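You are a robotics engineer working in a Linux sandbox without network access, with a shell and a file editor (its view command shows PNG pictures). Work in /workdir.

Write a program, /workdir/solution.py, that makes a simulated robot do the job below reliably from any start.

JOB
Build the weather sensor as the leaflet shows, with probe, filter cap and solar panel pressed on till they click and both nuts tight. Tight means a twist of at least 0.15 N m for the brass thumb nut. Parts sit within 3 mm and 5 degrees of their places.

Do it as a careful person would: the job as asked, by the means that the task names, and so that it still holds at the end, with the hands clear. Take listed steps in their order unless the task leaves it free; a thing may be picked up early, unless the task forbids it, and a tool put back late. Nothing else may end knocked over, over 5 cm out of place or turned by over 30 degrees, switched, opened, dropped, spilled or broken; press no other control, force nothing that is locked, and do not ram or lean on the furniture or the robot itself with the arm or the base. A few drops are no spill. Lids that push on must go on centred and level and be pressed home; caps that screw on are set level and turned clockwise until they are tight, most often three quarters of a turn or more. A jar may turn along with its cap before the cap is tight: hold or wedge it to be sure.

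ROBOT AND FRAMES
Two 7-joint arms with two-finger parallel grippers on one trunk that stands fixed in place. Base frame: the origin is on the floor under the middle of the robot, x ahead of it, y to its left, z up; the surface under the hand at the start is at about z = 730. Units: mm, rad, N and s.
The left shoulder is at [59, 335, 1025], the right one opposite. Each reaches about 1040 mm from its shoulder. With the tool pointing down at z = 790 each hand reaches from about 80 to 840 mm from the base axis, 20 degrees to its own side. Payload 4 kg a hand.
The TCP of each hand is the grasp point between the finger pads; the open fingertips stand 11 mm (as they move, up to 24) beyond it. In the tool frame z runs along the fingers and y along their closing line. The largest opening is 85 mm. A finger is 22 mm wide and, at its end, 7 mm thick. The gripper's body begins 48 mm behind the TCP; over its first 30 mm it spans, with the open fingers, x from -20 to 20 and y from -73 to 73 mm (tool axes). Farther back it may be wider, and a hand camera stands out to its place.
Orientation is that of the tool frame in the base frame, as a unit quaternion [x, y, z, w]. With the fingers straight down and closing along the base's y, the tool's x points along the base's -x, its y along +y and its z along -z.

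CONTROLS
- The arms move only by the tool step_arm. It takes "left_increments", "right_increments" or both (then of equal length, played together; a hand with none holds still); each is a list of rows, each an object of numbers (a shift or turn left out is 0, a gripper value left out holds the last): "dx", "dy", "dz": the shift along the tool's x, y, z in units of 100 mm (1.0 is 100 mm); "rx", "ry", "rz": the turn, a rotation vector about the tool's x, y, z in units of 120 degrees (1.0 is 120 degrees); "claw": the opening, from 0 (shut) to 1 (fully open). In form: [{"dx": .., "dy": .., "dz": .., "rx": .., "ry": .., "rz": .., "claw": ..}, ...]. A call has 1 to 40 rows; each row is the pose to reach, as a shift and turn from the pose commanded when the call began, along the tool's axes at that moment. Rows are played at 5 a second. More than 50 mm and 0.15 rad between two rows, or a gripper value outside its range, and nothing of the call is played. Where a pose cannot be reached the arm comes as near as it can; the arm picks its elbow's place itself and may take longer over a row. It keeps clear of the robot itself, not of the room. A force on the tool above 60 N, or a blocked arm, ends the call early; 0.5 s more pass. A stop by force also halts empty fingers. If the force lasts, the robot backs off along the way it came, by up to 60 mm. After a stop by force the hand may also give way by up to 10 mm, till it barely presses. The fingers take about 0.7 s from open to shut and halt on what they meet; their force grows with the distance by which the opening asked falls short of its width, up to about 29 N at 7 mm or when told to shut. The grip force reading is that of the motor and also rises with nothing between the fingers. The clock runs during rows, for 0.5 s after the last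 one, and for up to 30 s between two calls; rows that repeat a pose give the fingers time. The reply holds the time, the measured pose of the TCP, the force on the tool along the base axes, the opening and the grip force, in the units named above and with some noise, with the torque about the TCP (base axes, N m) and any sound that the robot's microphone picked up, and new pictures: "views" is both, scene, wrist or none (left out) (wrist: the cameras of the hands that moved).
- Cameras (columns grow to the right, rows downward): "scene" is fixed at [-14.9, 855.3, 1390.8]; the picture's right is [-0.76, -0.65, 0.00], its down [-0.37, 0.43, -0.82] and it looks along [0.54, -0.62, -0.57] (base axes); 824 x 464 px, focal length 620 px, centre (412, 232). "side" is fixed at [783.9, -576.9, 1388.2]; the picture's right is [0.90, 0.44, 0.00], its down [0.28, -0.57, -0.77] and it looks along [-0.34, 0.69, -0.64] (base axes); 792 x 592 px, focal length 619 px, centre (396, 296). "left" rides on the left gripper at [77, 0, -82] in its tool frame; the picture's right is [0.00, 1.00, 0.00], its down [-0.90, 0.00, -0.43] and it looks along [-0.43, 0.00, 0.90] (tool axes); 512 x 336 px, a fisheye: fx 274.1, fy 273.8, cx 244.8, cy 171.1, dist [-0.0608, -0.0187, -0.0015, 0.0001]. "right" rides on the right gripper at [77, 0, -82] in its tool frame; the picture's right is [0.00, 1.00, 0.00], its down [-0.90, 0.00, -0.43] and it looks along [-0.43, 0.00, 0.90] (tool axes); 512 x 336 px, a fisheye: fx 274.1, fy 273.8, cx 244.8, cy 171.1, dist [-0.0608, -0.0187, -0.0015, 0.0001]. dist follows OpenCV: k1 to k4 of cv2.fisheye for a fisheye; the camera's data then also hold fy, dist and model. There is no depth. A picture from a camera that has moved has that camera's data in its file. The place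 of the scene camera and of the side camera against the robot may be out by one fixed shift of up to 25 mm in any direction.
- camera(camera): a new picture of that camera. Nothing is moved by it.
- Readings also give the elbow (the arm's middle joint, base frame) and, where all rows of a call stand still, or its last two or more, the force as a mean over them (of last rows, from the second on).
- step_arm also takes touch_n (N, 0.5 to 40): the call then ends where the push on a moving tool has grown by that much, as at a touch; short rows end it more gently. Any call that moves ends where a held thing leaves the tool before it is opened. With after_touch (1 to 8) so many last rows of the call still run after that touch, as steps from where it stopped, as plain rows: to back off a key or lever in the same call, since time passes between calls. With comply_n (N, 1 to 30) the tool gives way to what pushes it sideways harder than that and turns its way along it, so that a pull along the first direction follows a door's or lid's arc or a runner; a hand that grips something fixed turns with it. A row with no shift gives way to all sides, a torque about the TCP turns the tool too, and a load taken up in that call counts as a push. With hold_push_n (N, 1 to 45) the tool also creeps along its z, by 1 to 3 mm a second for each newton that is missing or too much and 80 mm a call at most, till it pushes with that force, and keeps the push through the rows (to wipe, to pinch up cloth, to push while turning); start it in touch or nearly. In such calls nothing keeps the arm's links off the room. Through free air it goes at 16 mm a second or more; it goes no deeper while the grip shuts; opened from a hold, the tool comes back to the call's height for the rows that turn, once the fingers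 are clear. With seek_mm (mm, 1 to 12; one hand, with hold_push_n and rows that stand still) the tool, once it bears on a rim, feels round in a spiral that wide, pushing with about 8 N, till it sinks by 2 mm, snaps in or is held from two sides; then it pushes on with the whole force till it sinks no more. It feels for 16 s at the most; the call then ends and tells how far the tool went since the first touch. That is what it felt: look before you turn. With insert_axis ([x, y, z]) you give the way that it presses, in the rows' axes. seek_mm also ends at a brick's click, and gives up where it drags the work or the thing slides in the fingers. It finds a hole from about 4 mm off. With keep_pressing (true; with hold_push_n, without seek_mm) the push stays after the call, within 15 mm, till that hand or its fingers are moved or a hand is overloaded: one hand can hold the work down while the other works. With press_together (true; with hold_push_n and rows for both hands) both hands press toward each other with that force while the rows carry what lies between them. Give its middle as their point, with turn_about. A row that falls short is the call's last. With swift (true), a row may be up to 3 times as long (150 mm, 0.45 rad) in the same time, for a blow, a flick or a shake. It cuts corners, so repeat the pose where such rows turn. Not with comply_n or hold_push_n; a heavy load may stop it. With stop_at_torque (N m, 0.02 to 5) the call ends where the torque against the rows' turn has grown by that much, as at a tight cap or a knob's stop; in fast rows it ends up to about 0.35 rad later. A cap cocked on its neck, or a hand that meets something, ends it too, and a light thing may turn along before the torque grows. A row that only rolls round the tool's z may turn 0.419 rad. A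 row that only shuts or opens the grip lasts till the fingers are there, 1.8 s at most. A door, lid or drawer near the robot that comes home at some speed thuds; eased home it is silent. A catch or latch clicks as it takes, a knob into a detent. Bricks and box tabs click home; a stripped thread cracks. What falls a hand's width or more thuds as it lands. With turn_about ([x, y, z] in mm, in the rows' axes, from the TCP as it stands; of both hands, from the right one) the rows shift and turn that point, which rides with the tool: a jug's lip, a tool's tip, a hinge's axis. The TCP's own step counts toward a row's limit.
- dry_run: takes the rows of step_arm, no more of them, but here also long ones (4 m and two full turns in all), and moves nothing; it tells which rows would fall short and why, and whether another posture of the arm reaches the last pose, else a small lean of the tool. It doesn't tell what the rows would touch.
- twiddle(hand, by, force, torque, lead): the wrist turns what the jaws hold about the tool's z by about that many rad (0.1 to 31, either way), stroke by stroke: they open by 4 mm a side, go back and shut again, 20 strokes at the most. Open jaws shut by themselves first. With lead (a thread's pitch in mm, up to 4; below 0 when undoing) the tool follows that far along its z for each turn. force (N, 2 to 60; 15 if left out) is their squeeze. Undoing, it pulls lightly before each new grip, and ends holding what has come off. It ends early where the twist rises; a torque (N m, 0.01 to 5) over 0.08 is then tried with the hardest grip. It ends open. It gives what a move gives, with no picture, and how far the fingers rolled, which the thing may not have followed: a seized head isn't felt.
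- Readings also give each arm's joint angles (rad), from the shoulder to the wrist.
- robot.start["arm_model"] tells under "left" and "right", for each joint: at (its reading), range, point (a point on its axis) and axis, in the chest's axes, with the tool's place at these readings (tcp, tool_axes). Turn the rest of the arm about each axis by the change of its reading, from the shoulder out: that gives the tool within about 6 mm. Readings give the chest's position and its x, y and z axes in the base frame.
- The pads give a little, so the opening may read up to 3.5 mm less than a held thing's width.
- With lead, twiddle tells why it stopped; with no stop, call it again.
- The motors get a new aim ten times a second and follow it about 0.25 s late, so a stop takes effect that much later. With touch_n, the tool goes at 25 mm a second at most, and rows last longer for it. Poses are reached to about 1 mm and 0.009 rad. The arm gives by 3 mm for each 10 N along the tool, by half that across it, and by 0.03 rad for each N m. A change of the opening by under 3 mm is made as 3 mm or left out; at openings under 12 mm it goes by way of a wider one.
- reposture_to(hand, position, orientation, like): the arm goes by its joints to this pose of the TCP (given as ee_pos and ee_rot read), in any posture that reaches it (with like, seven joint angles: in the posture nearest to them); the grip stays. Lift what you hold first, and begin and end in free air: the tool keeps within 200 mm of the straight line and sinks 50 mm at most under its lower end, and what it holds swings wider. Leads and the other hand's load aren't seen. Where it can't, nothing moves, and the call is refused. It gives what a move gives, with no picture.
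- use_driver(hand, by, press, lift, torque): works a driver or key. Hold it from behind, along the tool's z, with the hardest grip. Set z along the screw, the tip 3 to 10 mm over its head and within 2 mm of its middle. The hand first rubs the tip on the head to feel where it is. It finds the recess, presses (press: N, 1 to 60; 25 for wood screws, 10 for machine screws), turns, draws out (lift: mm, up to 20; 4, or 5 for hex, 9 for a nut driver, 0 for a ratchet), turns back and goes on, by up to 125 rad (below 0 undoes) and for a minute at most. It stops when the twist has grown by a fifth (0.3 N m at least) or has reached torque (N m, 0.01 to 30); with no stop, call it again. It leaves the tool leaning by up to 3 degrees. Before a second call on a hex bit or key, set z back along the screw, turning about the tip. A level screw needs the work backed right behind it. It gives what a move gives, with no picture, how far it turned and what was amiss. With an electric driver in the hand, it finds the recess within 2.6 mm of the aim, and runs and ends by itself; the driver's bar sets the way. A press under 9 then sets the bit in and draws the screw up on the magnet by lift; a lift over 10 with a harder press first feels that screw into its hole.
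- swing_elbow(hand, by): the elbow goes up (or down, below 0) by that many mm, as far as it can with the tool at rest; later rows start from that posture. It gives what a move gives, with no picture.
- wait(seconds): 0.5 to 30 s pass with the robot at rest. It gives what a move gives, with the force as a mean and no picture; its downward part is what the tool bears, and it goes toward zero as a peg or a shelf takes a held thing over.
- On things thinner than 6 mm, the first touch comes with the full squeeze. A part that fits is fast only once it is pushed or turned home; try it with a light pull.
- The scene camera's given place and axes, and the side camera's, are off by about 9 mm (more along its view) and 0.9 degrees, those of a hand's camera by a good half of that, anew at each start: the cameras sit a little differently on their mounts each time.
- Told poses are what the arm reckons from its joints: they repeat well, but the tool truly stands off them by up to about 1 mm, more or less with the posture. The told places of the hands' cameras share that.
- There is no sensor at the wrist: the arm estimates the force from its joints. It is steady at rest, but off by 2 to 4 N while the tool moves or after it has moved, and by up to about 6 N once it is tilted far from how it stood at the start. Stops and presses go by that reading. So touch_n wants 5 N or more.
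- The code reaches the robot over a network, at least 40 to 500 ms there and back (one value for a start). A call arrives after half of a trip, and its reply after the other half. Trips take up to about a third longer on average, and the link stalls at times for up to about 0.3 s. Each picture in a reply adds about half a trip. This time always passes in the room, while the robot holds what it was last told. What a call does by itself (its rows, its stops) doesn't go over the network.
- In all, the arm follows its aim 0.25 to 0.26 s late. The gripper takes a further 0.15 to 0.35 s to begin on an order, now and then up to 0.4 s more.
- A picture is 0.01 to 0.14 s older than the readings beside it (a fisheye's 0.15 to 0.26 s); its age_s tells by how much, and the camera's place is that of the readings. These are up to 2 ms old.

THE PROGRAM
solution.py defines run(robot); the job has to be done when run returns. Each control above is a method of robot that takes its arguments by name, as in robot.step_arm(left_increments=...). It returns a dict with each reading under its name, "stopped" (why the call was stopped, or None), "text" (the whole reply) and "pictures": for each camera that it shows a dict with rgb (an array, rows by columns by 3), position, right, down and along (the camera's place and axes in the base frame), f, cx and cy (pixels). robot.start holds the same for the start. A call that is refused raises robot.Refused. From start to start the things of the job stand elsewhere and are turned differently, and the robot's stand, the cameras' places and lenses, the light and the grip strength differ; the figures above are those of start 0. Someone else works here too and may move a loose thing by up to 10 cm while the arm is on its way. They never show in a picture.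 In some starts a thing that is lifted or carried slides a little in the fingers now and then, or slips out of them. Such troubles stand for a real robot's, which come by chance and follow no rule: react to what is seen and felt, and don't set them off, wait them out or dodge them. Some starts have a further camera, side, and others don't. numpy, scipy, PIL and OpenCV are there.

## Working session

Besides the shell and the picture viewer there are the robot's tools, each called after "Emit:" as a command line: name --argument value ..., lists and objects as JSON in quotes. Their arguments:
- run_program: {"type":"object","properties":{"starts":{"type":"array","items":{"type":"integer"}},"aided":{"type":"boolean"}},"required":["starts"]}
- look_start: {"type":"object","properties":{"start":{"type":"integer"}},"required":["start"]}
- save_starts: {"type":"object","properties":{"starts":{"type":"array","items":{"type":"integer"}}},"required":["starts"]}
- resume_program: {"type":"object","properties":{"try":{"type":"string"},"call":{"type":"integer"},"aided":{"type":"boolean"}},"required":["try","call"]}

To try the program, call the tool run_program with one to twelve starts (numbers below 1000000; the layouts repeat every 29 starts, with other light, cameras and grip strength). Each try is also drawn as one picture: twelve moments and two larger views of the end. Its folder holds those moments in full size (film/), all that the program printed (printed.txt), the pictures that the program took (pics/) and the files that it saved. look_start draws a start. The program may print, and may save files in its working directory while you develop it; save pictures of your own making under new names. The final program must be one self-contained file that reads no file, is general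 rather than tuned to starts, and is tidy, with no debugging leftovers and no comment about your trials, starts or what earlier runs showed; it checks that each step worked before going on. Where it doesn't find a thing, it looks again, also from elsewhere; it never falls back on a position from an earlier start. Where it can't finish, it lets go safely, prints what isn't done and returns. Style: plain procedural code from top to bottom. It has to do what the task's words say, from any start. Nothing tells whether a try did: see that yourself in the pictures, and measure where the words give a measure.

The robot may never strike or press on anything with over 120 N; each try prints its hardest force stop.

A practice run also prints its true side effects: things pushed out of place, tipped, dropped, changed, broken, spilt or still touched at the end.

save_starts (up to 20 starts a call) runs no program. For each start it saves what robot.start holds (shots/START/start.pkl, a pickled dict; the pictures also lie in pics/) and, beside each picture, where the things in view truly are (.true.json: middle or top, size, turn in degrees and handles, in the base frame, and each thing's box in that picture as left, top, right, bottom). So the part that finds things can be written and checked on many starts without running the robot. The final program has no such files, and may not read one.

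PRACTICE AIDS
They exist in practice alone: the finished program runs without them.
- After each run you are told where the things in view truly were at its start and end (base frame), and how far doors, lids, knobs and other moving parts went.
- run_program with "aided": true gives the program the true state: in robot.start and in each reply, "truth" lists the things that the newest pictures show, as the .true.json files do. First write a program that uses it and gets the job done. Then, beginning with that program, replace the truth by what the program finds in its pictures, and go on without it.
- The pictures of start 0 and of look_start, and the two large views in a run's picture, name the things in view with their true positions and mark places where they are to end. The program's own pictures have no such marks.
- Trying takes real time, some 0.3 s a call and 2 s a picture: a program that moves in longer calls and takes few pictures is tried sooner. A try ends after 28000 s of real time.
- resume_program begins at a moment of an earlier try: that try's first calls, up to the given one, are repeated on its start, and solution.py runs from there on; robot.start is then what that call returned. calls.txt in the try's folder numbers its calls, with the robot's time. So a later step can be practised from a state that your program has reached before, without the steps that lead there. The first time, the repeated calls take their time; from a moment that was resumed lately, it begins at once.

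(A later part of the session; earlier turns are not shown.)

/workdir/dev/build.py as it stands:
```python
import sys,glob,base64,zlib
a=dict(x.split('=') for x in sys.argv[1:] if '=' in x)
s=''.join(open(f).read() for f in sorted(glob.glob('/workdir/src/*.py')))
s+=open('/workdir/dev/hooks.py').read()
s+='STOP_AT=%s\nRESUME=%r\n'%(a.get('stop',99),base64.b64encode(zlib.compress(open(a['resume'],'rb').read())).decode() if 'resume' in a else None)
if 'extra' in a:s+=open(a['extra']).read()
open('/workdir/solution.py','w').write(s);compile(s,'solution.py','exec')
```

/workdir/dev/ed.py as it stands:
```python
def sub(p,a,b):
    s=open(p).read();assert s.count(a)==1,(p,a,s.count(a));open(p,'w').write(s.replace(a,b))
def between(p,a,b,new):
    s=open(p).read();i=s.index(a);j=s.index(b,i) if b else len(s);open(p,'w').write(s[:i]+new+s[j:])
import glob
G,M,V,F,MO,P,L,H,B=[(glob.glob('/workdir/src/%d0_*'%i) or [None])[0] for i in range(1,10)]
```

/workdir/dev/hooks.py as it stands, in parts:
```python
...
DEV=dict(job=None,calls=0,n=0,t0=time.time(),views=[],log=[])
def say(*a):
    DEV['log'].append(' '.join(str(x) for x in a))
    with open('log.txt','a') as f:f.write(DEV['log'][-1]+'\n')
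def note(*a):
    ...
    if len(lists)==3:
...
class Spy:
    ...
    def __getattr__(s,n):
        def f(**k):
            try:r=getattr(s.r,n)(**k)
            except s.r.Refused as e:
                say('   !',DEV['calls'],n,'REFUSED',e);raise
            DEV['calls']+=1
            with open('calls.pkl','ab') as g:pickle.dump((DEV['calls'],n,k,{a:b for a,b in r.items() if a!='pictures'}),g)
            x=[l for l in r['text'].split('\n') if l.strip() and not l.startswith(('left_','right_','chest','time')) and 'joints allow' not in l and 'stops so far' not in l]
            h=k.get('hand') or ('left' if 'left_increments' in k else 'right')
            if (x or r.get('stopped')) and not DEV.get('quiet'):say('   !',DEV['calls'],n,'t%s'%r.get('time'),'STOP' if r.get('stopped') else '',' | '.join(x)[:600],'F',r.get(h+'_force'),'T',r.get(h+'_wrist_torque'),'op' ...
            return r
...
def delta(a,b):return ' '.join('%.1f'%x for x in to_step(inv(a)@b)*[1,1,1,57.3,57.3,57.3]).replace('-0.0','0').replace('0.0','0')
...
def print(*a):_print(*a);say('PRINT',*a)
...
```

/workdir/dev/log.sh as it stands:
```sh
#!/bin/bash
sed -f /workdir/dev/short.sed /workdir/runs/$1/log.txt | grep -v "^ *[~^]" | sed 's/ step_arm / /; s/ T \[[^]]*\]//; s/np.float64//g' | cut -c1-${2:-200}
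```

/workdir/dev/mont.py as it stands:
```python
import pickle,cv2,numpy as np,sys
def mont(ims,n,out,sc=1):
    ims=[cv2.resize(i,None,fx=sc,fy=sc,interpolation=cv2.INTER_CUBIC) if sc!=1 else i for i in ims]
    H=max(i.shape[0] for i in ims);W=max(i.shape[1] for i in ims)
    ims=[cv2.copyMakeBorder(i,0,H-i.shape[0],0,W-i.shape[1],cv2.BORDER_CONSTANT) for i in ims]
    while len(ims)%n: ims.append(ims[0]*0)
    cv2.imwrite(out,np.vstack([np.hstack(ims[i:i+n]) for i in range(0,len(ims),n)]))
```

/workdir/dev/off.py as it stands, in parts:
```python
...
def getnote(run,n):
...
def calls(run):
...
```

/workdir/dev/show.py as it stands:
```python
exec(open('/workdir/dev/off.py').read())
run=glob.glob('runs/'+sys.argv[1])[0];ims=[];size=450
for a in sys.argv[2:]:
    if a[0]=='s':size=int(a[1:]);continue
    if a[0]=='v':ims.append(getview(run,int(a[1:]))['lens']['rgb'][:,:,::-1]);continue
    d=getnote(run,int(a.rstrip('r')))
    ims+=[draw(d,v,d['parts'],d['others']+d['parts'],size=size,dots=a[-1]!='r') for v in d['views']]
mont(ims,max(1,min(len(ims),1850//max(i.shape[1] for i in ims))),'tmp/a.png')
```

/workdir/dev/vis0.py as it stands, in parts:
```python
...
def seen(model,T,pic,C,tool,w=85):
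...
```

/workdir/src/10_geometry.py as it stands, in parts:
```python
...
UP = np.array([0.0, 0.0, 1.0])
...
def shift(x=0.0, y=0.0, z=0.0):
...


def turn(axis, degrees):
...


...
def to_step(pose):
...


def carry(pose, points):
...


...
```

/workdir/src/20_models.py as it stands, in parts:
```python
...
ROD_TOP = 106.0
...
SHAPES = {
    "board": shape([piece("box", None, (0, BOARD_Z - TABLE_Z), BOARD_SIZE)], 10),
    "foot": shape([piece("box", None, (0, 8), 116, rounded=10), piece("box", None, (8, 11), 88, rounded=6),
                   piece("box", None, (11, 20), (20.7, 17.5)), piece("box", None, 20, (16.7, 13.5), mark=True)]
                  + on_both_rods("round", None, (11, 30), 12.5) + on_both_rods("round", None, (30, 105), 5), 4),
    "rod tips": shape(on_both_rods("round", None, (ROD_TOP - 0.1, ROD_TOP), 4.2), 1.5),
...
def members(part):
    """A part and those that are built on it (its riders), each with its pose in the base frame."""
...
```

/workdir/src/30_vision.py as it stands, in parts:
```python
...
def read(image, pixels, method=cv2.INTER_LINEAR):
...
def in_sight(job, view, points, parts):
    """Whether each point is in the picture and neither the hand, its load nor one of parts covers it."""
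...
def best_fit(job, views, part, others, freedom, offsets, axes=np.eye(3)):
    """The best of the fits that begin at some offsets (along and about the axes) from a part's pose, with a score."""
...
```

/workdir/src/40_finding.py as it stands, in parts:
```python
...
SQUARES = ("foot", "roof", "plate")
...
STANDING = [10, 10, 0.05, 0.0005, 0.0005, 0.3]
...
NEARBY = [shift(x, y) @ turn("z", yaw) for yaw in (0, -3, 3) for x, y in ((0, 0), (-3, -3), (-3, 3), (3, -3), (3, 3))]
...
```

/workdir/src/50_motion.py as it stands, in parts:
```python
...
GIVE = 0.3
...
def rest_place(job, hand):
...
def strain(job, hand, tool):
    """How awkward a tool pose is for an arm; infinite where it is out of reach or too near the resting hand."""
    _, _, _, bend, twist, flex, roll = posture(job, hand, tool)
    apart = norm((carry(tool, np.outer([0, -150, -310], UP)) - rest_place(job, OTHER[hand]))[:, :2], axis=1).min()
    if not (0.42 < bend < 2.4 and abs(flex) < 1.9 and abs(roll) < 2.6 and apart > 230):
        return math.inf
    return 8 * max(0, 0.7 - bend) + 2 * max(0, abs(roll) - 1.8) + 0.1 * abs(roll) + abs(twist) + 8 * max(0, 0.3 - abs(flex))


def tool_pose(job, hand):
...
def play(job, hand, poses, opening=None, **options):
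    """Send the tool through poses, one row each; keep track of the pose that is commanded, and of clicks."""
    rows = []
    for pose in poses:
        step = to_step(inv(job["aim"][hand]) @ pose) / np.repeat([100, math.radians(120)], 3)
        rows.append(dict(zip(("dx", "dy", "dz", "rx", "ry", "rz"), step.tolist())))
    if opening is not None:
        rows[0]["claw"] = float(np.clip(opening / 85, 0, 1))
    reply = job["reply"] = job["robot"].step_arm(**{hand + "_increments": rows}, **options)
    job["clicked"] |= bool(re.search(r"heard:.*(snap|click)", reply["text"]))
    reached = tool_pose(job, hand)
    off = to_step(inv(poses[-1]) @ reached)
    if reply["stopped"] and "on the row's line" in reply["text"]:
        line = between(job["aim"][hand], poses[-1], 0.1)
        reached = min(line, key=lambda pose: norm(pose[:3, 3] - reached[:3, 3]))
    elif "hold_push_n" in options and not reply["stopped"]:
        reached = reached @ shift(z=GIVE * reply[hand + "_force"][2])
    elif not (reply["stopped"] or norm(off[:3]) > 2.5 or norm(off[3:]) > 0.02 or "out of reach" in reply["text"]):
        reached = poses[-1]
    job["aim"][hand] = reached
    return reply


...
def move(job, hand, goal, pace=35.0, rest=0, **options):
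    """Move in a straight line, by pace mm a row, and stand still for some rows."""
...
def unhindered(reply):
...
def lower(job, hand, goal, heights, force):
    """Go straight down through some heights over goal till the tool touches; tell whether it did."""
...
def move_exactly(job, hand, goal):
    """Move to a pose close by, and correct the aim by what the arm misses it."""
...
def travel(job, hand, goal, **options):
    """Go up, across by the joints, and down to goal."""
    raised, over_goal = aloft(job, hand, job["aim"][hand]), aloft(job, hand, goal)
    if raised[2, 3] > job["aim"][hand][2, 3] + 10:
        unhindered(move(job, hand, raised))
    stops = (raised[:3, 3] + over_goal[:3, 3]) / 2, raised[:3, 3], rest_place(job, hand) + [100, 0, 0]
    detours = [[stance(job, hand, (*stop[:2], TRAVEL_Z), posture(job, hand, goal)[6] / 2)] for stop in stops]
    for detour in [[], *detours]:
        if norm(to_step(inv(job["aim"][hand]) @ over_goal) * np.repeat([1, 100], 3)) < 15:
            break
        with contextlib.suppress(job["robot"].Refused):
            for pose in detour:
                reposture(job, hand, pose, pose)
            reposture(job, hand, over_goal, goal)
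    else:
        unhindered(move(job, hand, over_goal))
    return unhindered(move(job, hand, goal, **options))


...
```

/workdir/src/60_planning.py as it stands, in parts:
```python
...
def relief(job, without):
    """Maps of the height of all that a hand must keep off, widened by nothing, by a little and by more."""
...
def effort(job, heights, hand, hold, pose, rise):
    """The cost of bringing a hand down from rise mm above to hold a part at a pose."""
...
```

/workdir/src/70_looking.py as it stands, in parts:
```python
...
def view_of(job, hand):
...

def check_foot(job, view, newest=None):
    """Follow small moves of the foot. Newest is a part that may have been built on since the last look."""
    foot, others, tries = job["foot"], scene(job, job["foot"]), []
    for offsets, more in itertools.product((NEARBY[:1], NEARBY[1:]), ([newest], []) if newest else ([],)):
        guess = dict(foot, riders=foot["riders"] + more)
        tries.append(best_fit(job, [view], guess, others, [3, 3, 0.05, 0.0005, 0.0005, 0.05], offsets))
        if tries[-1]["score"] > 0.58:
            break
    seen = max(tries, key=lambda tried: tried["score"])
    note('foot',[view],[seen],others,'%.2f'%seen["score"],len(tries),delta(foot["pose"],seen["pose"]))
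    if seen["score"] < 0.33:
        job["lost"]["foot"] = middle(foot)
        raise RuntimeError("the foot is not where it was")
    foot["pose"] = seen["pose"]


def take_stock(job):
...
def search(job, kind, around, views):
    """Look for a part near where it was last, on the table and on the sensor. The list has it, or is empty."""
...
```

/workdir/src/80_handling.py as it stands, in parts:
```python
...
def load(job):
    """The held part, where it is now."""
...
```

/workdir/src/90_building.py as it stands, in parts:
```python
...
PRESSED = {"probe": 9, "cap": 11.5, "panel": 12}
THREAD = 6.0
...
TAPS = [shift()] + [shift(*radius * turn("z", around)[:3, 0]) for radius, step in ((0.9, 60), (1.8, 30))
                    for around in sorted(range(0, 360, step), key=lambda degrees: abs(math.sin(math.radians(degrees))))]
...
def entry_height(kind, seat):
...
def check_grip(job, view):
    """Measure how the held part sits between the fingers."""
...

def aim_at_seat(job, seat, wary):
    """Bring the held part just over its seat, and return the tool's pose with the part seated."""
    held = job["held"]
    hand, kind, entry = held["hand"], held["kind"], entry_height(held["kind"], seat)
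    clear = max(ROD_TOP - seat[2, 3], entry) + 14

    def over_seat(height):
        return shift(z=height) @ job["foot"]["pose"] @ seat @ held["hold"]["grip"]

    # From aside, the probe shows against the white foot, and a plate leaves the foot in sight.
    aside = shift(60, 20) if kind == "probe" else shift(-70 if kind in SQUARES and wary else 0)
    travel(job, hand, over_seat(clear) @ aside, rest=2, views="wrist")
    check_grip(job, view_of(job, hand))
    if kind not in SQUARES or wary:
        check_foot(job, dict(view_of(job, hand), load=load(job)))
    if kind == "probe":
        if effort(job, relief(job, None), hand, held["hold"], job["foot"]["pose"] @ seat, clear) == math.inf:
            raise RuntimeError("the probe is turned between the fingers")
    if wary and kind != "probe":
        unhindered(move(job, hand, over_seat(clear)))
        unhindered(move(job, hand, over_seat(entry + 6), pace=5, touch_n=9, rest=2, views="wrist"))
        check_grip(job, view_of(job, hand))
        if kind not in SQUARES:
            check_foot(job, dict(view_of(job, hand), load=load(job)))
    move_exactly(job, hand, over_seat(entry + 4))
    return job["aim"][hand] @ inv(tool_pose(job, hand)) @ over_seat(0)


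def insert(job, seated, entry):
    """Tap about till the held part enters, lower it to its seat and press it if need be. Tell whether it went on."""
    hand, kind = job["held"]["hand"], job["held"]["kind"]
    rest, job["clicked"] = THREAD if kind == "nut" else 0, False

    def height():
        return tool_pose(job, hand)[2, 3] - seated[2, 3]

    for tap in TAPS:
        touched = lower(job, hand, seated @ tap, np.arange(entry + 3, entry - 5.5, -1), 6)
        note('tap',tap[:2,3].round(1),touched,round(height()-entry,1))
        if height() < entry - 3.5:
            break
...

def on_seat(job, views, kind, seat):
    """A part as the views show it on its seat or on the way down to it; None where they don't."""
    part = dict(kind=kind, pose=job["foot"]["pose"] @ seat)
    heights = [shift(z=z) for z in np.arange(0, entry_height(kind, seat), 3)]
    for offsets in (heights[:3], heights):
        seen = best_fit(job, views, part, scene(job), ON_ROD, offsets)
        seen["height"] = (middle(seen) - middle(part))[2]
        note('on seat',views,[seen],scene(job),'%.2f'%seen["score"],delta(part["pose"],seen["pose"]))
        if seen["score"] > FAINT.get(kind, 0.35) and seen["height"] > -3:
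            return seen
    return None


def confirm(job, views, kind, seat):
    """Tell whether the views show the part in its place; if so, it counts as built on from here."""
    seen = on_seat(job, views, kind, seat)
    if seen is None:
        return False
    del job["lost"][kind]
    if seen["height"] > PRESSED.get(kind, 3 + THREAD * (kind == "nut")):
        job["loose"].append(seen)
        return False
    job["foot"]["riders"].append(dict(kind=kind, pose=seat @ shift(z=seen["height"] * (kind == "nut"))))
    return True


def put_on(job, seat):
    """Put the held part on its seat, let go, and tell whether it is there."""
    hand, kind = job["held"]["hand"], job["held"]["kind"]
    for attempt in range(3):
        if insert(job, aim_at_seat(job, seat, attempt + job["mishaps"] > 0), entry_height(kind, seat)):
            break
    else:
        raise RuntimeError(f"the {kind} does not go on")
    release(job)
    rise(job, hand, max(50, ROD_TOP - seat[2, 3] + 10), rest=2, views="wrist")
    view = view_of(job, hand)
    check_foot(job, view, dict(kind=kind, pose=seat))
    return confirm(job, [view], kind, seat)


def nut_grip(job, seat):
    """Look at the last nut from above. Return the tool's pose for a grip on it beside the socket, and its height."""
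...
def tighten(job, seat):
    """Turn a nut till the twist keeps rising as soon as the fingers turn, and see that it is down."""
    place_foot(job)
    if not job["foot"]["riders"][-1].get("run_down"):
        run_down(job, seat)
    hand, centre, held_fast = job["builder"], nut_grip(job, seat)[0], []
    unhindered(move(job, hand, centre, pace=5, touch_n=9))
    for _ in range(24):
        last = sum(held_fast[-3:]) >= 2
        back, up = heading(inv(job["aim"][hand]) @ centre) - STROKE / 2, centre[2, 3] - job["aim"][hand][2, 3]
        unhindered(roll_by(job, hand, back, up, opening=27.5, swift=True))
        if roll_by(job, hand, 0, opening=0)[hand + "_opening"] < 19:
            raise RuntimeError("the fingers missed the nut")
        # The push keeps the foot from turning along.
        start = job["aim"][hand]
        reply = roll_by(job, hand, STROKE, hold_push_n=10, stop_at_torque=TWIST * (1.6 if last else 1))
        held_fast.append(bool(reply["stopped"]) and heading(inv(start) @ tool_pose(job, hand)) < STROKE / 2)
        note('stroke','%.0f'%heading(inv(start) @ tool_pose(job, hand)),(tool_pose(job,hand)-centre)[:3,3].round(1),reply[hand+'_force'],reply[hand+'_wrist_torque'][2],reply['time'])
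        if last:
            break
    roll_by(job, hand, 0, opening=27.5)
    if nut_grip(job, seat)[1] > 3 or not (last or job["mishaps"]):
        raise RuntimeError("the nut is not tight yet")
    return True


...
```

```bash
cd /workdir && python - <<'E'
exec(open('dev/ed.py').read())
# motion
sub(MO,'''    return 8 * max(0, 0.7 - bend) + 2 * max(0, abs(roll) - 1.8) + 0.1 * abs(roll) + abs(twist) + 8 * max(0, 0.3 - abs(flex))
''','''    near_limits = np.maximum(0, [0.7 - bend, bend - 1.9, 0.3 - abs(flex), abs(roll) - 1.8])
    return near_limits @ [8, 6, 8, 2] + 0.1 * abs(roll) + abs(twist)
''')
sub(MO,'''    off = to_step(inv(poses[-1]) @ reached)
''','''    off = to_step(inv(poses[-1]) @ reached)
    fell_short = norm(off[:3]) > 2.5 + GIVE * 1.5 * options.get("touch_n", 0) or norm(off[3:]) > 0.02
''')
sub(MO,'''norm(off[:3]) > 2.5 or norm(off[3:]) > 0.02 or "out of reach"''','''fell_short or "out of reach"''')
sub(MO,'''    stops = (raised[:3, 3] + over_goal[:3, 3]) / 2, raised[:3, 3], rest_place(job, hand) + [100, 0, 0]
''','''    stops = (raised[:3, 3] + over_goal[:3, 3]) / 2, raised[:3, 3]
''')
# looking
sub(L,'''def check_foot(job, view, newest=None):''','''def by_rod_tips(job, view, foot):
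    """The foot's pose as the tips of its rods show it, if both are in full sight: the plates on it have some play."""
    riders, offsets = members(foot)[1:], [shift(*nearby[:3, 3] / 3) for nearby in NEARBY[:5]]
    tips = best_fit(job, [view], dict(kind="rod tips", pose=foot["pose"]), riders, np.divide(STANDING, 10), offsets)
    whole = in_sight(job, view, carry(tips["pose"], SHAPES["rod tips"]["hull"]), riders).all()
    note('tips',whole,'%.2f'%tips["score"],delta(foot["pose"],tips["pose"]))
    return tips["pose"] if whole and tips["score"] > 0.55 else foot["pose"]


def check_foot(job, view, newest=None):''')
sub(L,'''        raise RuntimeError("the foot is not where it was")
    foot["pose"] = seen["pose"]
''','''        raise RuntimeError("the foot is not where it was")
    covered = any(rider["kind"] == "plate" for rider in seen["riders"])
    foot["pose"] = by_rod_tips(job, view, seen) if covered else seen["pose"]
''')
sub(L,'''        if tries[-1]["score"] > 0.58:''','''        if tries[-1]["score"] > 0.55:''')
# building
between(B,'def aim_at_seat','def on_seat','''def aim_at_seat(job, seat, wary):
    """Bring the held part just over its seat, and return the tool's pose with the part seated."""
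    held = job["held"]
    hand, kind, entry = held["hand"], held["kind"], entry_height(held["kind"], seat)
    clear = max(ROD_TOP - seat[2, 3], entry) + 20

    def over_seat(height):
        return shift(z=height) @ job["foot"]["pose"] @ seat @ held["hold"]["grip"]

    # From aside, the probe shows against the white foot, and a plate leaves the foot in sight.
    aside = shift(60, 20) if kind == "probe" else shift(-70 if kind in SQUARES and wary else 0)
    travel(job, hand, over_seat(clear) @ aside, rest=2, views="wrist")
    check_grip(job, view_of(job, hand))
    if kind not in SQUARES or wary:
        check_foot(job, dict(view_of(job, hand), load=load(job)))
    if kind == "probe":
        if effort(job, relief(job, None), hand, held["hold"], job["foot"]["pose"] @ seat, clear) == math.inf:
            raise RuntimeError("the probe is turned between the fingers")
    if aside[0, 3]:
        unhindered(move(job, hand, over_seat(clear), rest=1))
    if clear > entry + 20 or wary:
        unhindered(move(job, hand, over_seat(entry + 6), pace=5, touch_n=10, rest=2, views="wrist"))
        if kind != "probe":
            check_grip(job, view_of(job, hand))
        if kind not in SQUARES:
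            check_foot(job, dict(view_of(job, hand), load=load(job)))
    move_exactly(job, hand, over_seat(entry + 4))
    return job["aim"][hand] @ inv(tool_pose(job, hand)) @ over_seat(0)


def insert(job, seated, entry, taps):
    """Tap about till the held part enters, lower it to its seat and press it if need be. Tell whether it went on."""
    hand, kind = job["held"]["hand"], job["held"]["kind"]
    rest, job["clicked"] = THREAD if kind == "nut" else 0, False
    # Plugs slide in over their chamfers under a firmer tap.
    force = 15 if kind in ("probe", "panel") else 6

    def height():
        return tool_pose(job, hand)[2, 3] - seated[2, 3]

    for tap in taps:
        touched = lower(job, hand, seated @ tap, np.arange(entry + 3, entry - 3.7 - GIVE * force, -1), force)
        note('tap',tap[:2,3].round(1),touched,round(height()-entry,1))
        if height() < entry - (1.5 if kind == "nut" else 3.5):
            break
    else:
        return False
    for _ in range(3):
        heights = [height() - 1]
        while heights[-1] > rest - 7:
            heights.append(heights[-1] - (4.5 if heights[-1] > rest + 7 else 1.5))
        touched = lower(job, hand, seated @ tap, heights, 6)
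        note('down',touched,round(height(),1),'of',round(entry,1))
        if height() < rest + 4.5:
            break
    if touched and kind in PRESSED:
        for force in (18, 27):
            if not job["clicked"]:
                play(job, hand, [job["aim"][hand]] * 8, hold_push_n=force)
                note('pressed',force,round(height(),1))
    return touched and height() < rest + 7


''')
sub(B,'''    if seen["height"] > PRESSED.get(kind, 3 + THREAD * (kind == "nut")):''','''    if kind != "nut" and seen["height"] > PRESSED.get(kind, 3):''')
sub(B,'''pose=seat @ shift(z=seen["height"] * (kind == "nut"))))''','''pose=seat @ shift(z=THREAD * (kind == "nut"))))''')
sub(B,'''    for attempt in range(3):
        if insert(job, aim_at_seat(job, seat, attempt + job["mishaps"] > 0), entry_height(kind, seat)):
            break
''','''    for attempt, spin in enumerate((0, 3, -3) if kind == "probe" else (0, 0)):
        seated = aim_at_seat(job, seat, attempt + job["mishaps"] > 0) @ turn("z", spin)
        if insert(job, seated, entry_height(kind, seat), TAPS if attempt and not spin else TAPS[:7]):
            break
''')
sub(B,'''nut_grip(job, seat)[1] > 3 or''','''nut_grip(job, seat)[1] > 5 or''')
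sub('dev/hooks.py','''            DEV['calls']+=1
''','''            DEV['calls']+=1
            if time.time()-DEV['t0']>LIMIT:say('TIME UP');raise SystemExit
''')
sub('dev/build.py',"s+='STOP_AT","s+='LIMIT=%s\\n'%a.get('limit',4500)\ns+='STOP_AT")
E
python dev/build.py && python dev/lint.py; (python dev/t25.py 0 > tmp/p0.txt 2>&1 &  python dev/t25.py 1 > tmp/p1.txt 2>&1; wait); cut -c1-230 tmp/p0.txt tmp/p1.txt | head -40
```

```text
shadows piece shape
shadows shape middle
shadows in_sight spread
shadows effort rise
unused top set()
0 [panel t52 r lie L-90 c10>[ 575. -110.]] 8s
2 ..... 9s
4 . 6s
6 [probe t90 l stand L52 c10>[726. 370.]].... 9s
8 ..[panel t25 r stand L0 c3>[ 566. -110.]] 8s
10 [cap t89 l lie L90 c18>[ 576. -113.]][cap t90 l stand L-30 c7>[ 571. -105.]]...... 14s
12 .....[nut t7 l seat L0 c7>[663. 269.]]. 9s
14 . 7s
16 [probe t92 l lie L-90 c12>[577. 359.]][probe t90 l stand L52 c7>[577. 381.]].... 12s
18 ... 8s
20 [cap t92 l lie L-120 c15>[ 486. -155.]][cap t90 r stand L52 c9>[ 536. -110.]][spacer t89 r stand L-30 c11>[ 506. -115.]]..[nut t178 r lie L-120 c20>[503. -95.]][nut t90 l stand L-30 c7>[496. -95.]].. 15s
22 ...... 7s
24 .. 8s
26 ...[nut t55 l stand L10 c5>[ 556. -105.]]. 9s
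28 [probe t91 l stand L-52 c11>[691. 375.]].[spacer t92 r stand L-30 c9>[596. 265.]]..[spacer t90 r stand L60 c9>[596. 265.]][roof t0 l stand L30 c8>[726. 265.]]. 10s
1 [cap t95 l stand L60 c19>[ 546. -130.]]..... 11s
3 FOOT 709 [-31.   4.]..... 9s
5 [spacer t89 r stand L-30 c8>[497. -46.]].. 8s
7 ... 7s
9 ...... 10s
11 [cap t89 r stand L52 c13>[496. -60.]][spacer t90 l lie L90 c19>[492.  67.]][spacer t90 l stand L-30 c9>[496.  75.]].. 12s
13 . 7s
15 . 7s
17 .... 8s
19 [spacer t90 l stand L-38 c11>[ 496. -125.]]. 7s
21 [probe t89 l lie L-90 c12>[496. 354.]][probe t90 l stand L-52 c8>[496. 376.]][cap t89 l stand L52 c8>[ 536. -119.]]... 13s
23 [spacer t90 r stand L-38 c10>[496. -95.]]..... 8s
25 [probe t90 l stand L52 c8>[571. 480.]]. 7s
27 ....[spacer t90 r stand L60 c14>[596. 215.]].... 11s
```

```bash
cd /workdir && python - <<'E'
exec(open('dev/ed.py').read())
sub(B,'''            if not job["clicked"]:
                play''','''            if not job["clicked"] and height() > -3:
                play''')
E
python dev/build.py limit=4200
```

```text
(no output)
```

Emit:
run_program --starts '[87,95,103,89,113,97]' --aided true

```text
start 87: the program ran to its end; ended at 1476 s after 664 calls; force stops 0; side effects: none; picture: runs/019_start87/film.png
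truly, at the start (base frame, mm): shield foot middle [563.0, 135.0, 794.0], turned -90.0 degrees; louvre plate middle [563.0, 310.0, 752.0], turned -87.0 degrees; louvre spacer middle [538.0, 213.0, 750.0], turned -7.0 degrees; louvre spacer middle [590.0, -32.0, 750.0], turned -105.0 degrees; louvre plate middle [540.0, 551.0, 750.0], turned 122.0 degrees; louvre spacer middle [459.0, 50.0, 750.0], turned -67.0 degrees; louvre spacer middle [577.0, 31.0, 750.0], turned 77.0 degrees; louvre plate middle [703.0, 385.0, 752.0], turned -85.0 degrees; louvre spacer middle [526.0, -60.0, 750.0], turned -141.0 degrees; louvre spacer middle [485.0, 102.0, 750.0], turned 155.0 degrees; shield roof middle [703.0, 35.0, 754.0], turned -93.0 degrees; humidity probe middle [446.0, 277.0, 752.0], turned 63.0 degrees; filter cap middle [463.0, -178.0, 751.0], turned -101.0 degrees; brass thumb nut middle [493.0, -143.0, 748.0], turned 175.0 degrees; brass thumb nut middle [616.0, -100.0, 748.0], turned -96.0 degrees; solar panel middle [805.0, -133.0, 744.0], turned -40.0 degrees
truly, at the end (base frame, mm): shield foot middle [564.0, 135.0, 794.0], turned -91.0 degrees; louvre plate middle [565.0, 135.0, 771.0], turned -91.0 degrees; louvre spacer middle [563.0, 100.0, 782.0], turned -8.0 degrees; louvre spacer middle [563.0, 101.0, 823.0], turned -122.0 degrees; louvre plate middle [564.0, 135.0, 812.0], turned 89.0 degrees; louvre spacer middle [564.0, 168.0, 803.0], turned -67.0 degrees; louvre spacer middle [564.0, 101.0, 803.0], turned 81.0 degrees; louvre plate middle [564.0, 134.0, 792.0], turned -91.0 degrees; louvre spacer middle [565.0, 169.0, 823.0], turned -136.0 degrees; louvre spacer middle [564.0, 168.0, 782.0], turned 100.0 degrees; shield roof middle [564.0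, 136.0, 834.0], turned -91.0 degrees; humidity probe middle [564.0, 135.0, 774.0], turned 88.0 degrees; filter cap middle [564.0, 135.0, 795.0], turned -110.0 degrees; brass thumb nut middle [564.0, 169.0, 842.0], turned 112.0 degrees; brass thumb nut middle [563.0, 101.0, 842.0], turned 13.0 degrees; solar panel middle [564.0, 136.0, 846.0], turned -91.0 degrees
Trying again: the spacer does not go on.
Trying again: the spacer does not go on.
The weather sensor is built.
END riders 15 t 1476.2 real 4098

start 95: the program ran to its end; ended at 1273 s after 536 calls; force stops 0; side effects: none; picture: runs/019_start95/film.png
truly, at the start (base frame, mm): shield foot middle [563.0, 85.0, 794.0], turned -90.0 degrees; louvre plate middle [563.0, 260.0, 752.0], turned -87.0 degrees; louvre spacer middle [505.0, -215.0, 750.0], turned 7.0 degrees; louvre spacer middle [710.0, 173.0, 750.0], turned -69.0 degrees; louvre plate middle [563.0, 435.0, 752.0], turned 88.0 degrees; louvre spacer middle [503.0, -4.0, 750.0], turned -93.0 degrees; louvre spacer middle [650.0, 136.0, 750.0], turned 147.0 degrees; louvre plate middle [706.0, 408.0, 752.0], turned -179.0 degrees; louvre spacer middle [507.0, -84.0, 750.0], turned -127.0 degrees; louvre spacer middle [538.0, -221.0, 750.0], turned 108.0 degrees; shield roof middle [711.0, -56.0, 754.0], turned -81.0 degrees; humidity probe middle [483.0, 215.0, 763.0], turned -6.0 degrees; filter cap middle [446.0, 146.0, 740.0], turned -168.0 degrees; brass thumb nut middle [509.0, -177.0, 748.0], turned 159.0 degrees; brass thumb nut middle [445.0, -202.0, 737.0], turned -74.0 degrees; solar panel middle [797.0, -188.0, 747.0], turned 123.0 degrees
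truly, at the end (base frame, mm): shield foot middle [564.0, 84.0, 794.0], turned -90.0 degrees; louvre plate middle [563.0, 85.0, 771.0], turned -90.0 degrees; louvre spacer middle [564.0, 51.0, 823.0], turned 3.0 degrees; louvre spacer middle [564.0, 50.0, 803.0], turned -68.0 degrees; louvre plate middle [564.0, 84.0, 792.0], turned 90.0 degrees; louvre spacer middle [564.0, 119.0, 782.0], turned -93.0 degrees; louvre spacer middle [563.0, 51.0, 782.0], turned 134.0 degrees; louvre plate middle [564.0, 85.0, 812.0], turned 89.0 degrees; louvre spacer middle [564.0, 118.0, 803.0], turned -87.0 degrees; louvre spacer middle [564.0, 118.0, 823.0], turned 113.0 degrees; shield roof middle [564.0, 84.0, 834.0], turned -90.0 degrees; humidity probe middle [564.0, 84.0, 774.0], turned -91.0 degrees; filter cap middle [564.0, 84.0, 795.0], turned -171.0 degrees; brass thumb nut middle [564.0, 50.0, 842.0], turned 62.0 degrees; brass thumb nut middle [564.0, 118.0, 842.0], turned -28.0 degrees; solar panel middle [564.0, 84.0, 846.0], turned 89.0 degrees
Trying again: the fingers shut to 0 mm on the spacer.
Trying again: the foot is not where it was.
Trying again: the foot is not where it was.
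The weather sensor is built.
END riders 15 t 1273.3 real 3414

start 103: the program ran to its end; ended at 1601 s after 684 calls; force stops 0; side effects: none; picture: runs/019_start103/film.png
truly, at the start (base frame, mm): shield foot middle [563.0, 85.0, 794.0], turned -90.0 degrees; louvre plate middle [563.0, 260.0, 752.0], turned -87.0 degrees; louvre spacer middle [499.0, -46.0, 750.0], turned -148.0 degrees; louvre spacer middle [661.0, 126.0, 750.0], turned 113.0 degrees; louvre plate middle [494.0, 483.0, 750.0], turned 64.0 degrees; louvre spacer middle [473.0, 50.0, 750.0], turned -141.0 degrees; louvre spacer middle [745.0, 75.0, 750.0], turned -173.0 degrees; louvre plate middle [711.0, 318.0, 752.0], turned -11.0 degrees; louvre spacer middle [414.0, -15.0, 739.0], turned -152.0 degrees; louvre spacer middle [534.0, -175.0, 750.0], turned -17.0 degrees; shield roof middle [704.0, -15.0, 754.0], turned -93.0 degrees; humidity probe middle [435.0, 234.0, 738.0], turned -91.0 degrees; filter cap middle [480.0, 9.0, 751.0], turned -67.0 degrees; brass thumb nut middle [410.0, 97.0, 737.0], turned 160.0 degrees; brass thumb nut middle [465.0, -240.0, 748.0], turned -160.0 degrees; solar panel middle [800.0, -182.0, 741.0], turned -96.0 degrees
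truly, at the end (base frame, mm): shield foot middle [564.0, 86.0, 794.0], turned -91.0 degrees; louvre plate middle [564.0, 86.0, 771.0], turned -91.0 degrees; louvre spacer middle [565.0, 120.0, 782.0], turned -155.0 degrees; louvre spacer middle [565.0, 120.0, 803.0], turned 88.0 degrees; louvre plate middle [564.0, 86.0, 812.0], turned 88.0 degrees; louvre spacer middle [563.0, 52.0, 782.0], turned -149.0 degrees; louvre spacer middle [563.0, 52.0, 823.0], turned -174.0 degrees; louvre plate middle [564.0, 86.0, 792.0], turned -91.0 degrees; louvre spacer middle [563.0, 52.0, 803.0], turned -154.0 degrees; louvre spacer middle [565.0, 120.0, 823.0], turned -21.0 degrees; shield roof middle [564.0, 86.0, 834.0], turned -92.0 degrees; humidity probe middle [564.0, 86.0, 774.0], turned 89.0 degrees; filter cap middle [564.0, 86.0, 795.0], turned -65.0 degrees; brass thumb nut middle [563.0, 52.0, 842.0], turned -58.0 degrees; brass thumb nut middle [564.0, 120.0, 842.0], turned -31.0 degrees; solar panel middle [564.0, 86.0, 846.0], turned -92.0 degrees
Trying again: the probe does not go on.
Trying again: the spacer does not go on.
Trying again: the foot is not where it was.
The weather sensor is built.
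END riders 15 t 1601.4 real 4145

start 89: the program ran to its end; ended at 1474 s after 608 calls; force stops 0; side effects: none; picture: runs/019_start89/film.png
truly, at the start (base frame, mm): shield foot middle [563.0, 85.0, 794.0], turned -90.0 degrees; louvre plate middle [663.0, 256.0, 752.0], turned -25.0 degrees; louvre spacer middle [408.0, 81.0, 739.0], turned -147.0 degrees; louvre spacer middle [655.0, 160.0, 750.0], turned 33.0 degrees; louvre plate middle [488.0, 368.0, 752.0], turned 5.0 degrees; louvre spacer middle [480.0, 148.0, 750.0], turned 132.0 degrees; louvre spacer middle [576.0, -108.0, 750.0], turned -57.0 degrees; louvre plate middle [686.0, 453.0, 752.0], turned -2.0 degrees; louvre spacer middle [465.0, -135.0, 750.0], turned -2.0 degrees; louvre spacer middle [492.0, -234.0, 750.0], turned -107.0 degrees; shield roof middle [704.0, -15.0, 754.0], turned -93.0 degrees; humidity probe middle [446.0, 284.0, 752.0], turned -159.0 degrees; filter cap middle [572.0, -183.0, 751.0], turned -61.0 degrees; brass thumb nut middle [432.0, -117.0, 737.0], turned 84.0 degrees; brass thumb nut middle [614.0, -210.0, 748.0], turned -90.0 degrees; solar panel middle [743.0, -221.0, 752.0], turned -146.0 degrees
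truly, at the end (base frame, mm): shield foot middle [562.0, 80.0, 794.0], turned -93.0 degrees; louvre plate middle [563.0, 80.0, 771.0], turned -94.0 degrees; louvre spacer middle [560.0, 46.0, 803.0], turned -147.0 degrees; louvre spacer middle [564.0, 113.0, 782.0], turned 26.0 degrees; louvre plate middle [563.0, 80.0, 792.0], turned -94.0 degrees; louvre spacer middle [560.0, 46.0, 782.0], turned 130.0 degrees; louvre spacer middle [564.0, 113.0, 803.0], turned -66.0 degrees; louvre plate middle [563.0, 80.0, 812.0], turned -93.0 degrees; louvre spacer middle [560.0, 46.0, 823.0], turned -3.0 degrees; louvre spacer middle [565.0, 114.0, 823.0], turned -109.0 degrees; shield roof middle [562.0, 79.0, 834.0], turned -95.0 degrees; humidity probe middle [562.0, 80.0, 774.0], turned 86.0 degrees; filter cap middle [562.0, 80.0, 795.0], turned -62.0 degrees; brass thumb nut middle [560.0, 46.0, 842.0], turned 134.0 degrees; brass thumb nut middle [564.0, 114.0, 842.0], turned 104.0 degrees; solar panel middle [654.0, -148.0, 752.0], turned -165.0 degrees
Trying again: the probe sits askew between the fingers.
Trying again: the foot is not where it was.
Trying again: the foot is not where it was.
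Trying again: a move was stopped: stopped (right hand): the held thing left the tool; the commanded pose is now the measured one.
END riders 14 t 1462.2 real 4215

start 113: the program ran to its end; ended at 804 s after 232 calls; force stops 0; side effects: none; picture: runs/019_start113/film.png
truly, at the start (base frame, mm): shield foot middle [563.0, 85.0, 794.0], turned -90.0 degrees; louvre plate middle [563.0, 260.0, 752.0], turned -87.0 degrees; louvre spacer middle [445.0, 103.0, 739.0], turned -68.0 degrees; louvre spacer middle [684.0, -113.0, 750.0], turned 31.0 degrees; louvre plate middle [512.0, 427.0, 752.0], turned -71.0 degrees; louvre spacer middle [485.0, 124.0, 750.0], turned 94.0 degrees; louvre spacer middle [623.0, -115.0, 750.0], turned -111.0 degrees; louvre plate middle [702.0, 396.0, 752.0], turned 83.0 degrees; louvre spacer middle [495.0, -228.0, 750.0], turned -152.0 degrees; louvre spacer middle [478.0, -85.0, 750.0], turned -94.0 degrees; shield roof middle [703.0, -15.0, 754.0], turned -93.0 degrees; humidity probe middle [437.0, 268.0, 752.0], turned -9.0 degrees; filter cap middle [478.0, 24.0, 751.0], turned 42.0 degrees; brass thumb nut middle [487.0, -134.0, 748.0], turned -175.0 degrees; brass thumb nut middle [449.0, -53.0, 740.0], turned -78.0 degrees; solar panel middle [721.0, -210.0, 752.0], turned 146.0 degrees
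truly, at the end (base frame, mm): shield foot middle [564.0, 85.0, 794.0], turned -90.0 degrees; louvre plate middle [564.0, 84.0, 771.0], turned -89.0 degrees; louvre spacer middle [564.0, 119.0, 782.0], turned -115.0 degrees; louvre spacer middle [684.0, -113.0, 750.0], turned 31.0 degrees; louvre plate middle [561.0, 275.0, 752.0], turned -30.0 degrees; louvre spacer middle [564.0, 51.0, 782.0], turned 52.0 degrees; louvre spacer middle [623.0, -115.0, 750.0], turned -111.0 degrees; louvre plate middle [555.0, 125.0, 783.0], turned 99.0 degrees; louvre spacer middle [495.0, -228.0, 750.0], turned -152.0 degrees; louvre spacer middle [478.0, -85.0, 750.0], turned -94.0 degrees; shield roof middle [703.0, -15.0, 754.0], turned -93.0 degrees; humidity probe middle [564.0, 85.0, 774.0], turned -90.0 degrees; filter cap middle [564.0, 85.0, 795.0], turned 43.0 degrees; brass thumb nut middle [487.0, -134.0, 748.0], turned -175.0 degrees; brass thumb nut middle [449.0, -53.0, 740.0], turned -78.0 degrees; solar panel middle [721.0, -210.0, 752.0], turned 146.0 degrees
Trying again: a move was stopped: stopped (left hand): the held thing left the tool; the commanded pose is now the measured one.
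Trying again: the foot is not where it was.
Trying again: the foot was not found again.
Trying again: the foot was not found again.
Trying again: the foot was not found again.
Trying again: the foot was not found again.
Trying again: the foot was not found again.
Trying again: the foot was not found again.
Trying again: the foot was not found again.
Stopped, as too much went wrong. Not done: plate, spacer, spacer, plate, spacer, spacer, roof, nut, nut, panel.
END riders 5 t 803.8 real 1060

start 97: the program ran to its end; ended at 1470 s after 578 calls; force stops 0; side effects: none; picture: runs/019_start97/film.png
truly, at the start (base frame, mm): shield foot middle [563.0, 85.0, 794.0], turned -90.0 degrees; louvre plate middle [563.0, 260.0, 752.0], turned -87.0 degrees; louvre spacer middle [499.0, -160.0, 750.0], turned -34.0 degrees; louvre spacer middle [753.0, -139.0, 750.0], turned 27.0 degrees; louvre plate middle [474.0, 474.0, 749.0], turned 56.0 degrees; louvre spacer middle [437.0, -24.0, 739.0], turned -6.0 degrees; louvre spacer middle [740.0, 124.0, 750.0], turned 51.0 degrees; louvre plate middle [709.0, 376.0, 752.0], turned 70.0 degrees; louvre spacer middle [425.0, 124.0, 739.0], turned -15.0 degrees; louvre spacer middle [558.0, -233.0, 750.0], turned -4.0 degrees; shield roof middle [701.0, -50.0, 754.0], turned 91.0 degrees; humidity probe middle [443.0, 175.0, 752.0], turned 10.0 degrees; filter cap middle [446.0, -206.0, 738.0], turned 88.0 degrees; brass thumb nut middle [520.0, -222.0, 748.0], turned 64.0 degrees; brass thumb nut middle [500.0, -123.0, 748.0], turned 176.0 degrees; solar panel middle [734.0, -210.0, 752.0], turned -91.0 degrees
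truly, at the end (base frame, mm): shield foot middle [564.0, 90.0, 794.0], turned -91.0 degrees; louvre plate middle [563.0, 90.0, 771.0], turned -91.0 degrees; louvre spacer middle [564.0, 123.0, 803.0], turned -27.0 degrees; louvre spacer middle [563.0, 56.0, 823.0], turned 16.0 degrees; louvre plate middle [563.0, 90.0, 812.0], turned 89.0 degrees; louvre spacer middle [564.0, 123.0, 782.0], turned -27.0 degrees; louvre spacer middle [563.0, 55.0, 803.0], turned 54.0 degrees; louvre plate middle [564.0, 89.0, 792.0], turned 89.0 degrees; louvre spacer middle [563.0, 56.0, 782.0], turned -14.0 degrees; louvre spacer middle [565.0, 124.0, 823.0], turned -9.0 degrees; shield roof middle [564.0, 89.0, 834.0], turned 88.0 degrees; humidity probe middle [564.0, 90.0, 774.0], turned -91.0 degrees; filter cap middle [564.0, 90.0, 795.0], turned -59.0 degrees; brass thumb nut middle [564.0, 124.0, 842.0], turned -135.0 degrees; brass thumb nut middle [563.0, 56.0, 842.0], turned -32.0 degrees; solar panel middle [564.0, 89.0, 846.0], turned -92.0 degrees
Trying again: the foot is not where it was.
The weather sensor is built.
END riders 15 t 1470.0 real 3720
```

```bash
cd /workdir; dev/log.sh 019_start113 150 | sed -n '/STEP 5/,$p' | head -30; ls runs/019_start113 | grep -v pkl; ls runs/019_start113/film
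```

```text
STEP 5 plate call 133 t 339.8 real 483
 PLAN plate [702. 396. 752.] tilt 0 left seat lean 0 cost 0.8
 inspect plate 0.73 0 0.4 0.2 0 0 0 n29
 grasp 61.2 -0.1 0.8 0.6 -0.3 0 0.2
 ! 142 reposture_to t360.6 STOP stopped (left hand): the held thing left the tool F [0.7, 1.6, 0.9] op 16.0
PRINT Trying again: a move was stopped: stopped (left hand): the held thing left the tool.
 foot 0.36 4 -0.7 -0.2 0 0 0 0.7 n30
 tips True 0.84 0.8 0.5 0 0 0 -1.0
 on seat 0.09 -0.3 0.2 -0.1 0.1 -0.4 -0.9 n31
 on seat 0.12 0 -0.2 18.0 -0.2 -0.1 0.2 n32
 search plate .
 search plate .
 PLAN plate [512. 427. 752.] tilt 0 left seat lean 0 cost 0.9
 inspect plate 0.69 0.1 0.4 0.2 0 0 -0.1 n33
 grasp 60.9 0.2 0 0.2 -0.1 -0.1 -0.2
 grip 0.62 0.6 0.4 5.0 -0.1 0.1 0.1 n34
 foot 0.28 2 -0.2 -0.6 0 0 0 1.0 n35
PRINT Trying again: the foot is not where it was.
 ! 171 t456.7 STOP r11 touch F [-0.8, 0.7, 1.6] op 60.9
 set down True 0 0 -0.7 -0.1 -0.1 0
 foot again 0.36 -0.6 -0.7 0 0 0 1.0 n36
 foot again 0.34 -0.5 -0.7 -0.1 0 0 1.0 n37
PRINT Trying again: the foot was not found again.
 foot again 0.35 -0.6 -0.7 0 0 -0.1 1.0 n38
 foot again 0.34 -0.6 -0.7 0 0 0 1.0 n39
PRINT Trying again: the foot was not found again.
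 foot again 0.35 -0.6 -0.5 0 0 0 1.0 n40
 foot again 0.34 -0.6 -0.6 0 0 0 1.0 n41
PRINT Trying again: the foot was not found again.
 foot again 0.34 -0.7 -0.8 -0.1 0 0 0.9 n42
calls.txt
film
film.png
log.txt
pics
printed.txt
solution.py
00_0s.png
01_27s.png
02_55s.png
03_94s.png
04_154s.png
05_198s.png
06_265s.png
07_331s.png
08_419s.png
09_534s.png
10_676s.png
11_804s.png
```

```bash
cd /workdir && cat > dev/taps.py <<'E'
import sys,glob,re
for f in sorted(glob.glob('/workdir/runs/%s/log.txt'%sys.argv[1])):
    print('==',f.split('/')[-2]);o=''
    for l in open(f):
        w=l.split()
        if not w:continue
        if w[0]=='STEP':o+=' | %s%s@%s:'%(w[2][:2],w[1],w[-1])
        elif w[0]=='tap':o+=' %.0f'%float(w[-1])
        elif w[0]=='down':o+=' d%.0f'%float(w[2])
        elif w[0]=='pressed':o+=' p'+w[1]
        elif w[0]=='pushed':o+=' PUSH'
        elif 'snap' in l:o+=' *'
        elif w[0]=='PRINT' and 'Trying' in l:o+=' <%s>'%' '.join(w[4:8])
        elif w[0]=='stroke':o+=' s'+w[1]
        elif w[0]=='long':o+=' L'
        elif 'heard' in l:o+=' ['+re.search('heard: (\w+)',l)[1]+']'
    print(o)
E
python dev/taps.py '019*'
```

```text
== 019_start103
 | pr0@243: -1 0 -0 0 0 -0 -1 -2 -2 -2 -1 -1 -1 -2 -1 -0 -2 -1 -1 -1 -1 <probe does not go> -2 -1 -2 -1 -1 -1 -7 d2 * p18 | ca1@622: -5 d2 * p18 | pl2@670: -5 d-0 | sp3@711: -5 d0 | sp4@748: -2 -1 -1 -1 -1 -1 -1 -1 -1 -1 -1 -1 -1 -2 -1 -1 -2 -2 -1 -1 -1 -2 -1 -1 -1 -1 <spacer does not go> -5 d-0 | pl5@966: -5 d1 | sp6@1018: -6 d-0 | sp7@1099: -5 d-0 | pl8@1169: -5 d-0 | sp9@1237: -5 d0 | sp10@1305: -5 d-0 | ro11@1370: -5 d-0 | nu12@1514: -1 0 0 0 0 0 1 -2 -0 -1 -6 d6 L L L L L L s70 s49 s70 s70 s70 s70 s70 s70 s63 s6 s5 s57 | nu13@2981: -6 d6 L L L L L L <foot is not where> s70 s30 s70 s47 s70 s70 s70 s70 s70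 s70 s53 s16 s14 s14 | pa14@4042: -8 d1 p18 * p27
== 019_start113
 | pr0@210: -2 -1 -8 d1 * p18 | ca1@311: -5 d1 * p18 | pl2@351: -5 d0 | sp3@397: -5 d0 | sp4@437: -5 d-1 | pl5@483: <move was stopped: stopped> <foot is not where> <foot was not found> <foot was not found> <foot was not found> <foot was not found> <foot was not found> <foot was not found> <foot was not found>
== 019_start87
 | pr0@171: -1 -1 -1 -1 -7 d2 p18 * p27 | ca1@304: -2 -0 -2 -0 -0 -0 -0 -2 -1 -6 d-0 * p18 | pl2@389: -5 d-1 | sp3@423: -5 d-1 | sp4@460: -2 -1 -1 -2 -1 -1 -1 -1 -1 -2 -1 -1 -1 -5 d52 d52 d-0 | pl5@575: -5 d0 | sp6@622: -0 -0 -0 -0 -0 -0 -0 -6 d-1 | sp7@700: -1 -1 -1 -1 -1 -1 -1 -5 d-0 | pl8@794: -1 -0 -5 d-1 | sp9@879: -0 -1 -1 -1 -0 -1 -1 -2 -1 -1 -1 -1 -1 -1 -1 -1 -1 -1 -1 -1 -1 -1 -1 -1 -1 -1 <spacer does not go> -1 -1 -1 -1 -1 -0 -1 -2 -2 -2 -2 -2 -2 -2 -2 -2 -2 -2 -2 -2 -2 -2 -2 -2 -2 -2 <spacer does not go> -1 -1 -1 -1 -1 -1 -1 -2 -1 -4 d-1 | sp10@1516: -1 -1 -1 -1 -1 -1 -1 -1 -1 -6 d-1 | ro11@1725: -5 d-1 | nu12@1821: -5 d5 L L L L L L s70 s48 s70 s70 s70 s70 s70 s70 s70 s2 s69 s27 s22 | nu13@3156: -5 d6 L L L L L L s70 s59 s70 s70 s70 s70 s70 s5 s10 s51 | pa14@3969: -8 d0 * p18
== 019_start89
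 | pr0@221: -1 -0 0 1 -0 1 -0 -1 -1 -1 -1 -2 -1 -1 <probe sits askew between> -1 -0 -1 -1 -2 -0 -8 d1 p18 * p27 | ca1@463: -5 d1 * p18 | pl2@551: -5 d0 | sp3@604: -5 d1 | sp4@645: -5 d-0 | pl5@681: -5 d0 | sp6@727: -1 -0 -1 -0 -1 -0 -1 -4 d0 | sp7@820: -5 d-0 | pl8@883: -5 d1 | sp9@918: -5 d-0 | sp10@992: -6 d-0 | ro11@1109: -5 d-1 | nu12@1233: -5 d6 L L L L L L <foot is not where> s70 s70 s55 s70 s70 s70 s70 s19 s69 s67 s14 s70 s54 s70 s46 s4 s4 s70 | nu13@2941: -2 -0 -1 -0 -0 -1 -5 d6 L L L L L L <foot is not where> s70 s69 s70 s33 s70 s64 s69 s70 s70 s55 s21 s14 s53 | pa14@4124: [thud] <move was stopped: stopped>
== 019_start95
 | pr0@203: -7 d2 p18 * p27 | ca1@285: -6 d1 * p18 | pl2@330: -0 -1 -1 -0 -1 -0 -0 -5 d0 | sp3@402: -5 d1 | sp4@437: -5 d1 | pl5@473: -5 d-1 | sp6@537: -4 d1 | sp7@587: <fingers shut to 0> -0 -0 -5 d0 | pl8@675: -5 d-0 | sp9@713: -5 d-1 | sp10@777: -5 d-0 | ro11@869: -4 d-1 | nu12@988: -5 d6 L L L L L L <foot is not where> s24 s70 s70 s70 s70 s70 s35 s69 s2 s70 | nu13@2116: -5 d7 L L L L L L <foot is not where> s70 s70 s70 s70 s23 s70 s70 s21 s69 s70 s70 s56 s14 s15 s11 | pa14@3278: -3 -3 -8 d-0 p18 * p27
== 019_start97
 | pr0@232: -8 d1 p18 * p27 | ca1@326: -5 d2 * p18 | pl2@486: -5 d1 | sp3@525: -5 d1 | sp4@592: -5 d1 | pl5@638: -5 d0 | sp6@676: -5 d-0 | sp7@728: -5 d1 | pl8@776: -5 d-0 | sp9@870: -5 d1 | sp10@968: -4 d-1 | ro11@1069: -5 d0 | nu12@1211: -5 d5 L L L L L L s70 s70 s56 s70 s69 s70 s70 s70 s70 s9 s23 s20 | nu13@2453: -5 d7 L L L L L L <foot is not where> s70 s16 s70 s70 s34 s70 s69 s70 s70 s70 s59 s13 s14 s14 | pa14@3615: -8 d2 * p18/workdir/dev/taps.py:16: SyntaxWarning: invalid escape sequence '\w'
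  elif 'heard' in l:o+=' ['+re.search('heard: (\w+)',l)[1]+']'
```

```bash
cd /workdir && sed -i "s/re.search('heard/re.search(r'heard/" dev/taps.py && cat >> dev/off.py <<'E'
def truth_at(C,view):
    for n,(name,k,r) in C.items():
        if k.get('views') and norm(tool_pose(dict(reply=r),view['hand'])-view['tool'])<1e-6:return n,r.get('truth',[])
E
cat > tmp/t35.py <<'E'
exec(open('/workdir/dev/off.py').read())
C=calls('runs/019_start87');d=getnote('runs/019_start87',2);n,t=truth_at(C,d['views'][0]);print(n,[x for x in t if x['name'] in('shield foot','humidity probe')])
E
python tmp/t35.py; python dev/show.py 019_start113 30r 35r s200
```

```text
52 [{'name': 'shield foot', 'centre': [563.0, 135.0, 794.0], 'size': [116.0, 116.0, 106.0], 'yaw': -90.0, 'tilt': 0, 'foot_top_z': [741.0, 847.0]}, {'name': 'humidity probe', 'centre': [543.0, 75.0, 889.0], 'size': [16.0, 16.0, 44.0], 'yaw': 95.0, 'tilt': 0, 'foot_top_z': [867.0, 911.0]}]
```

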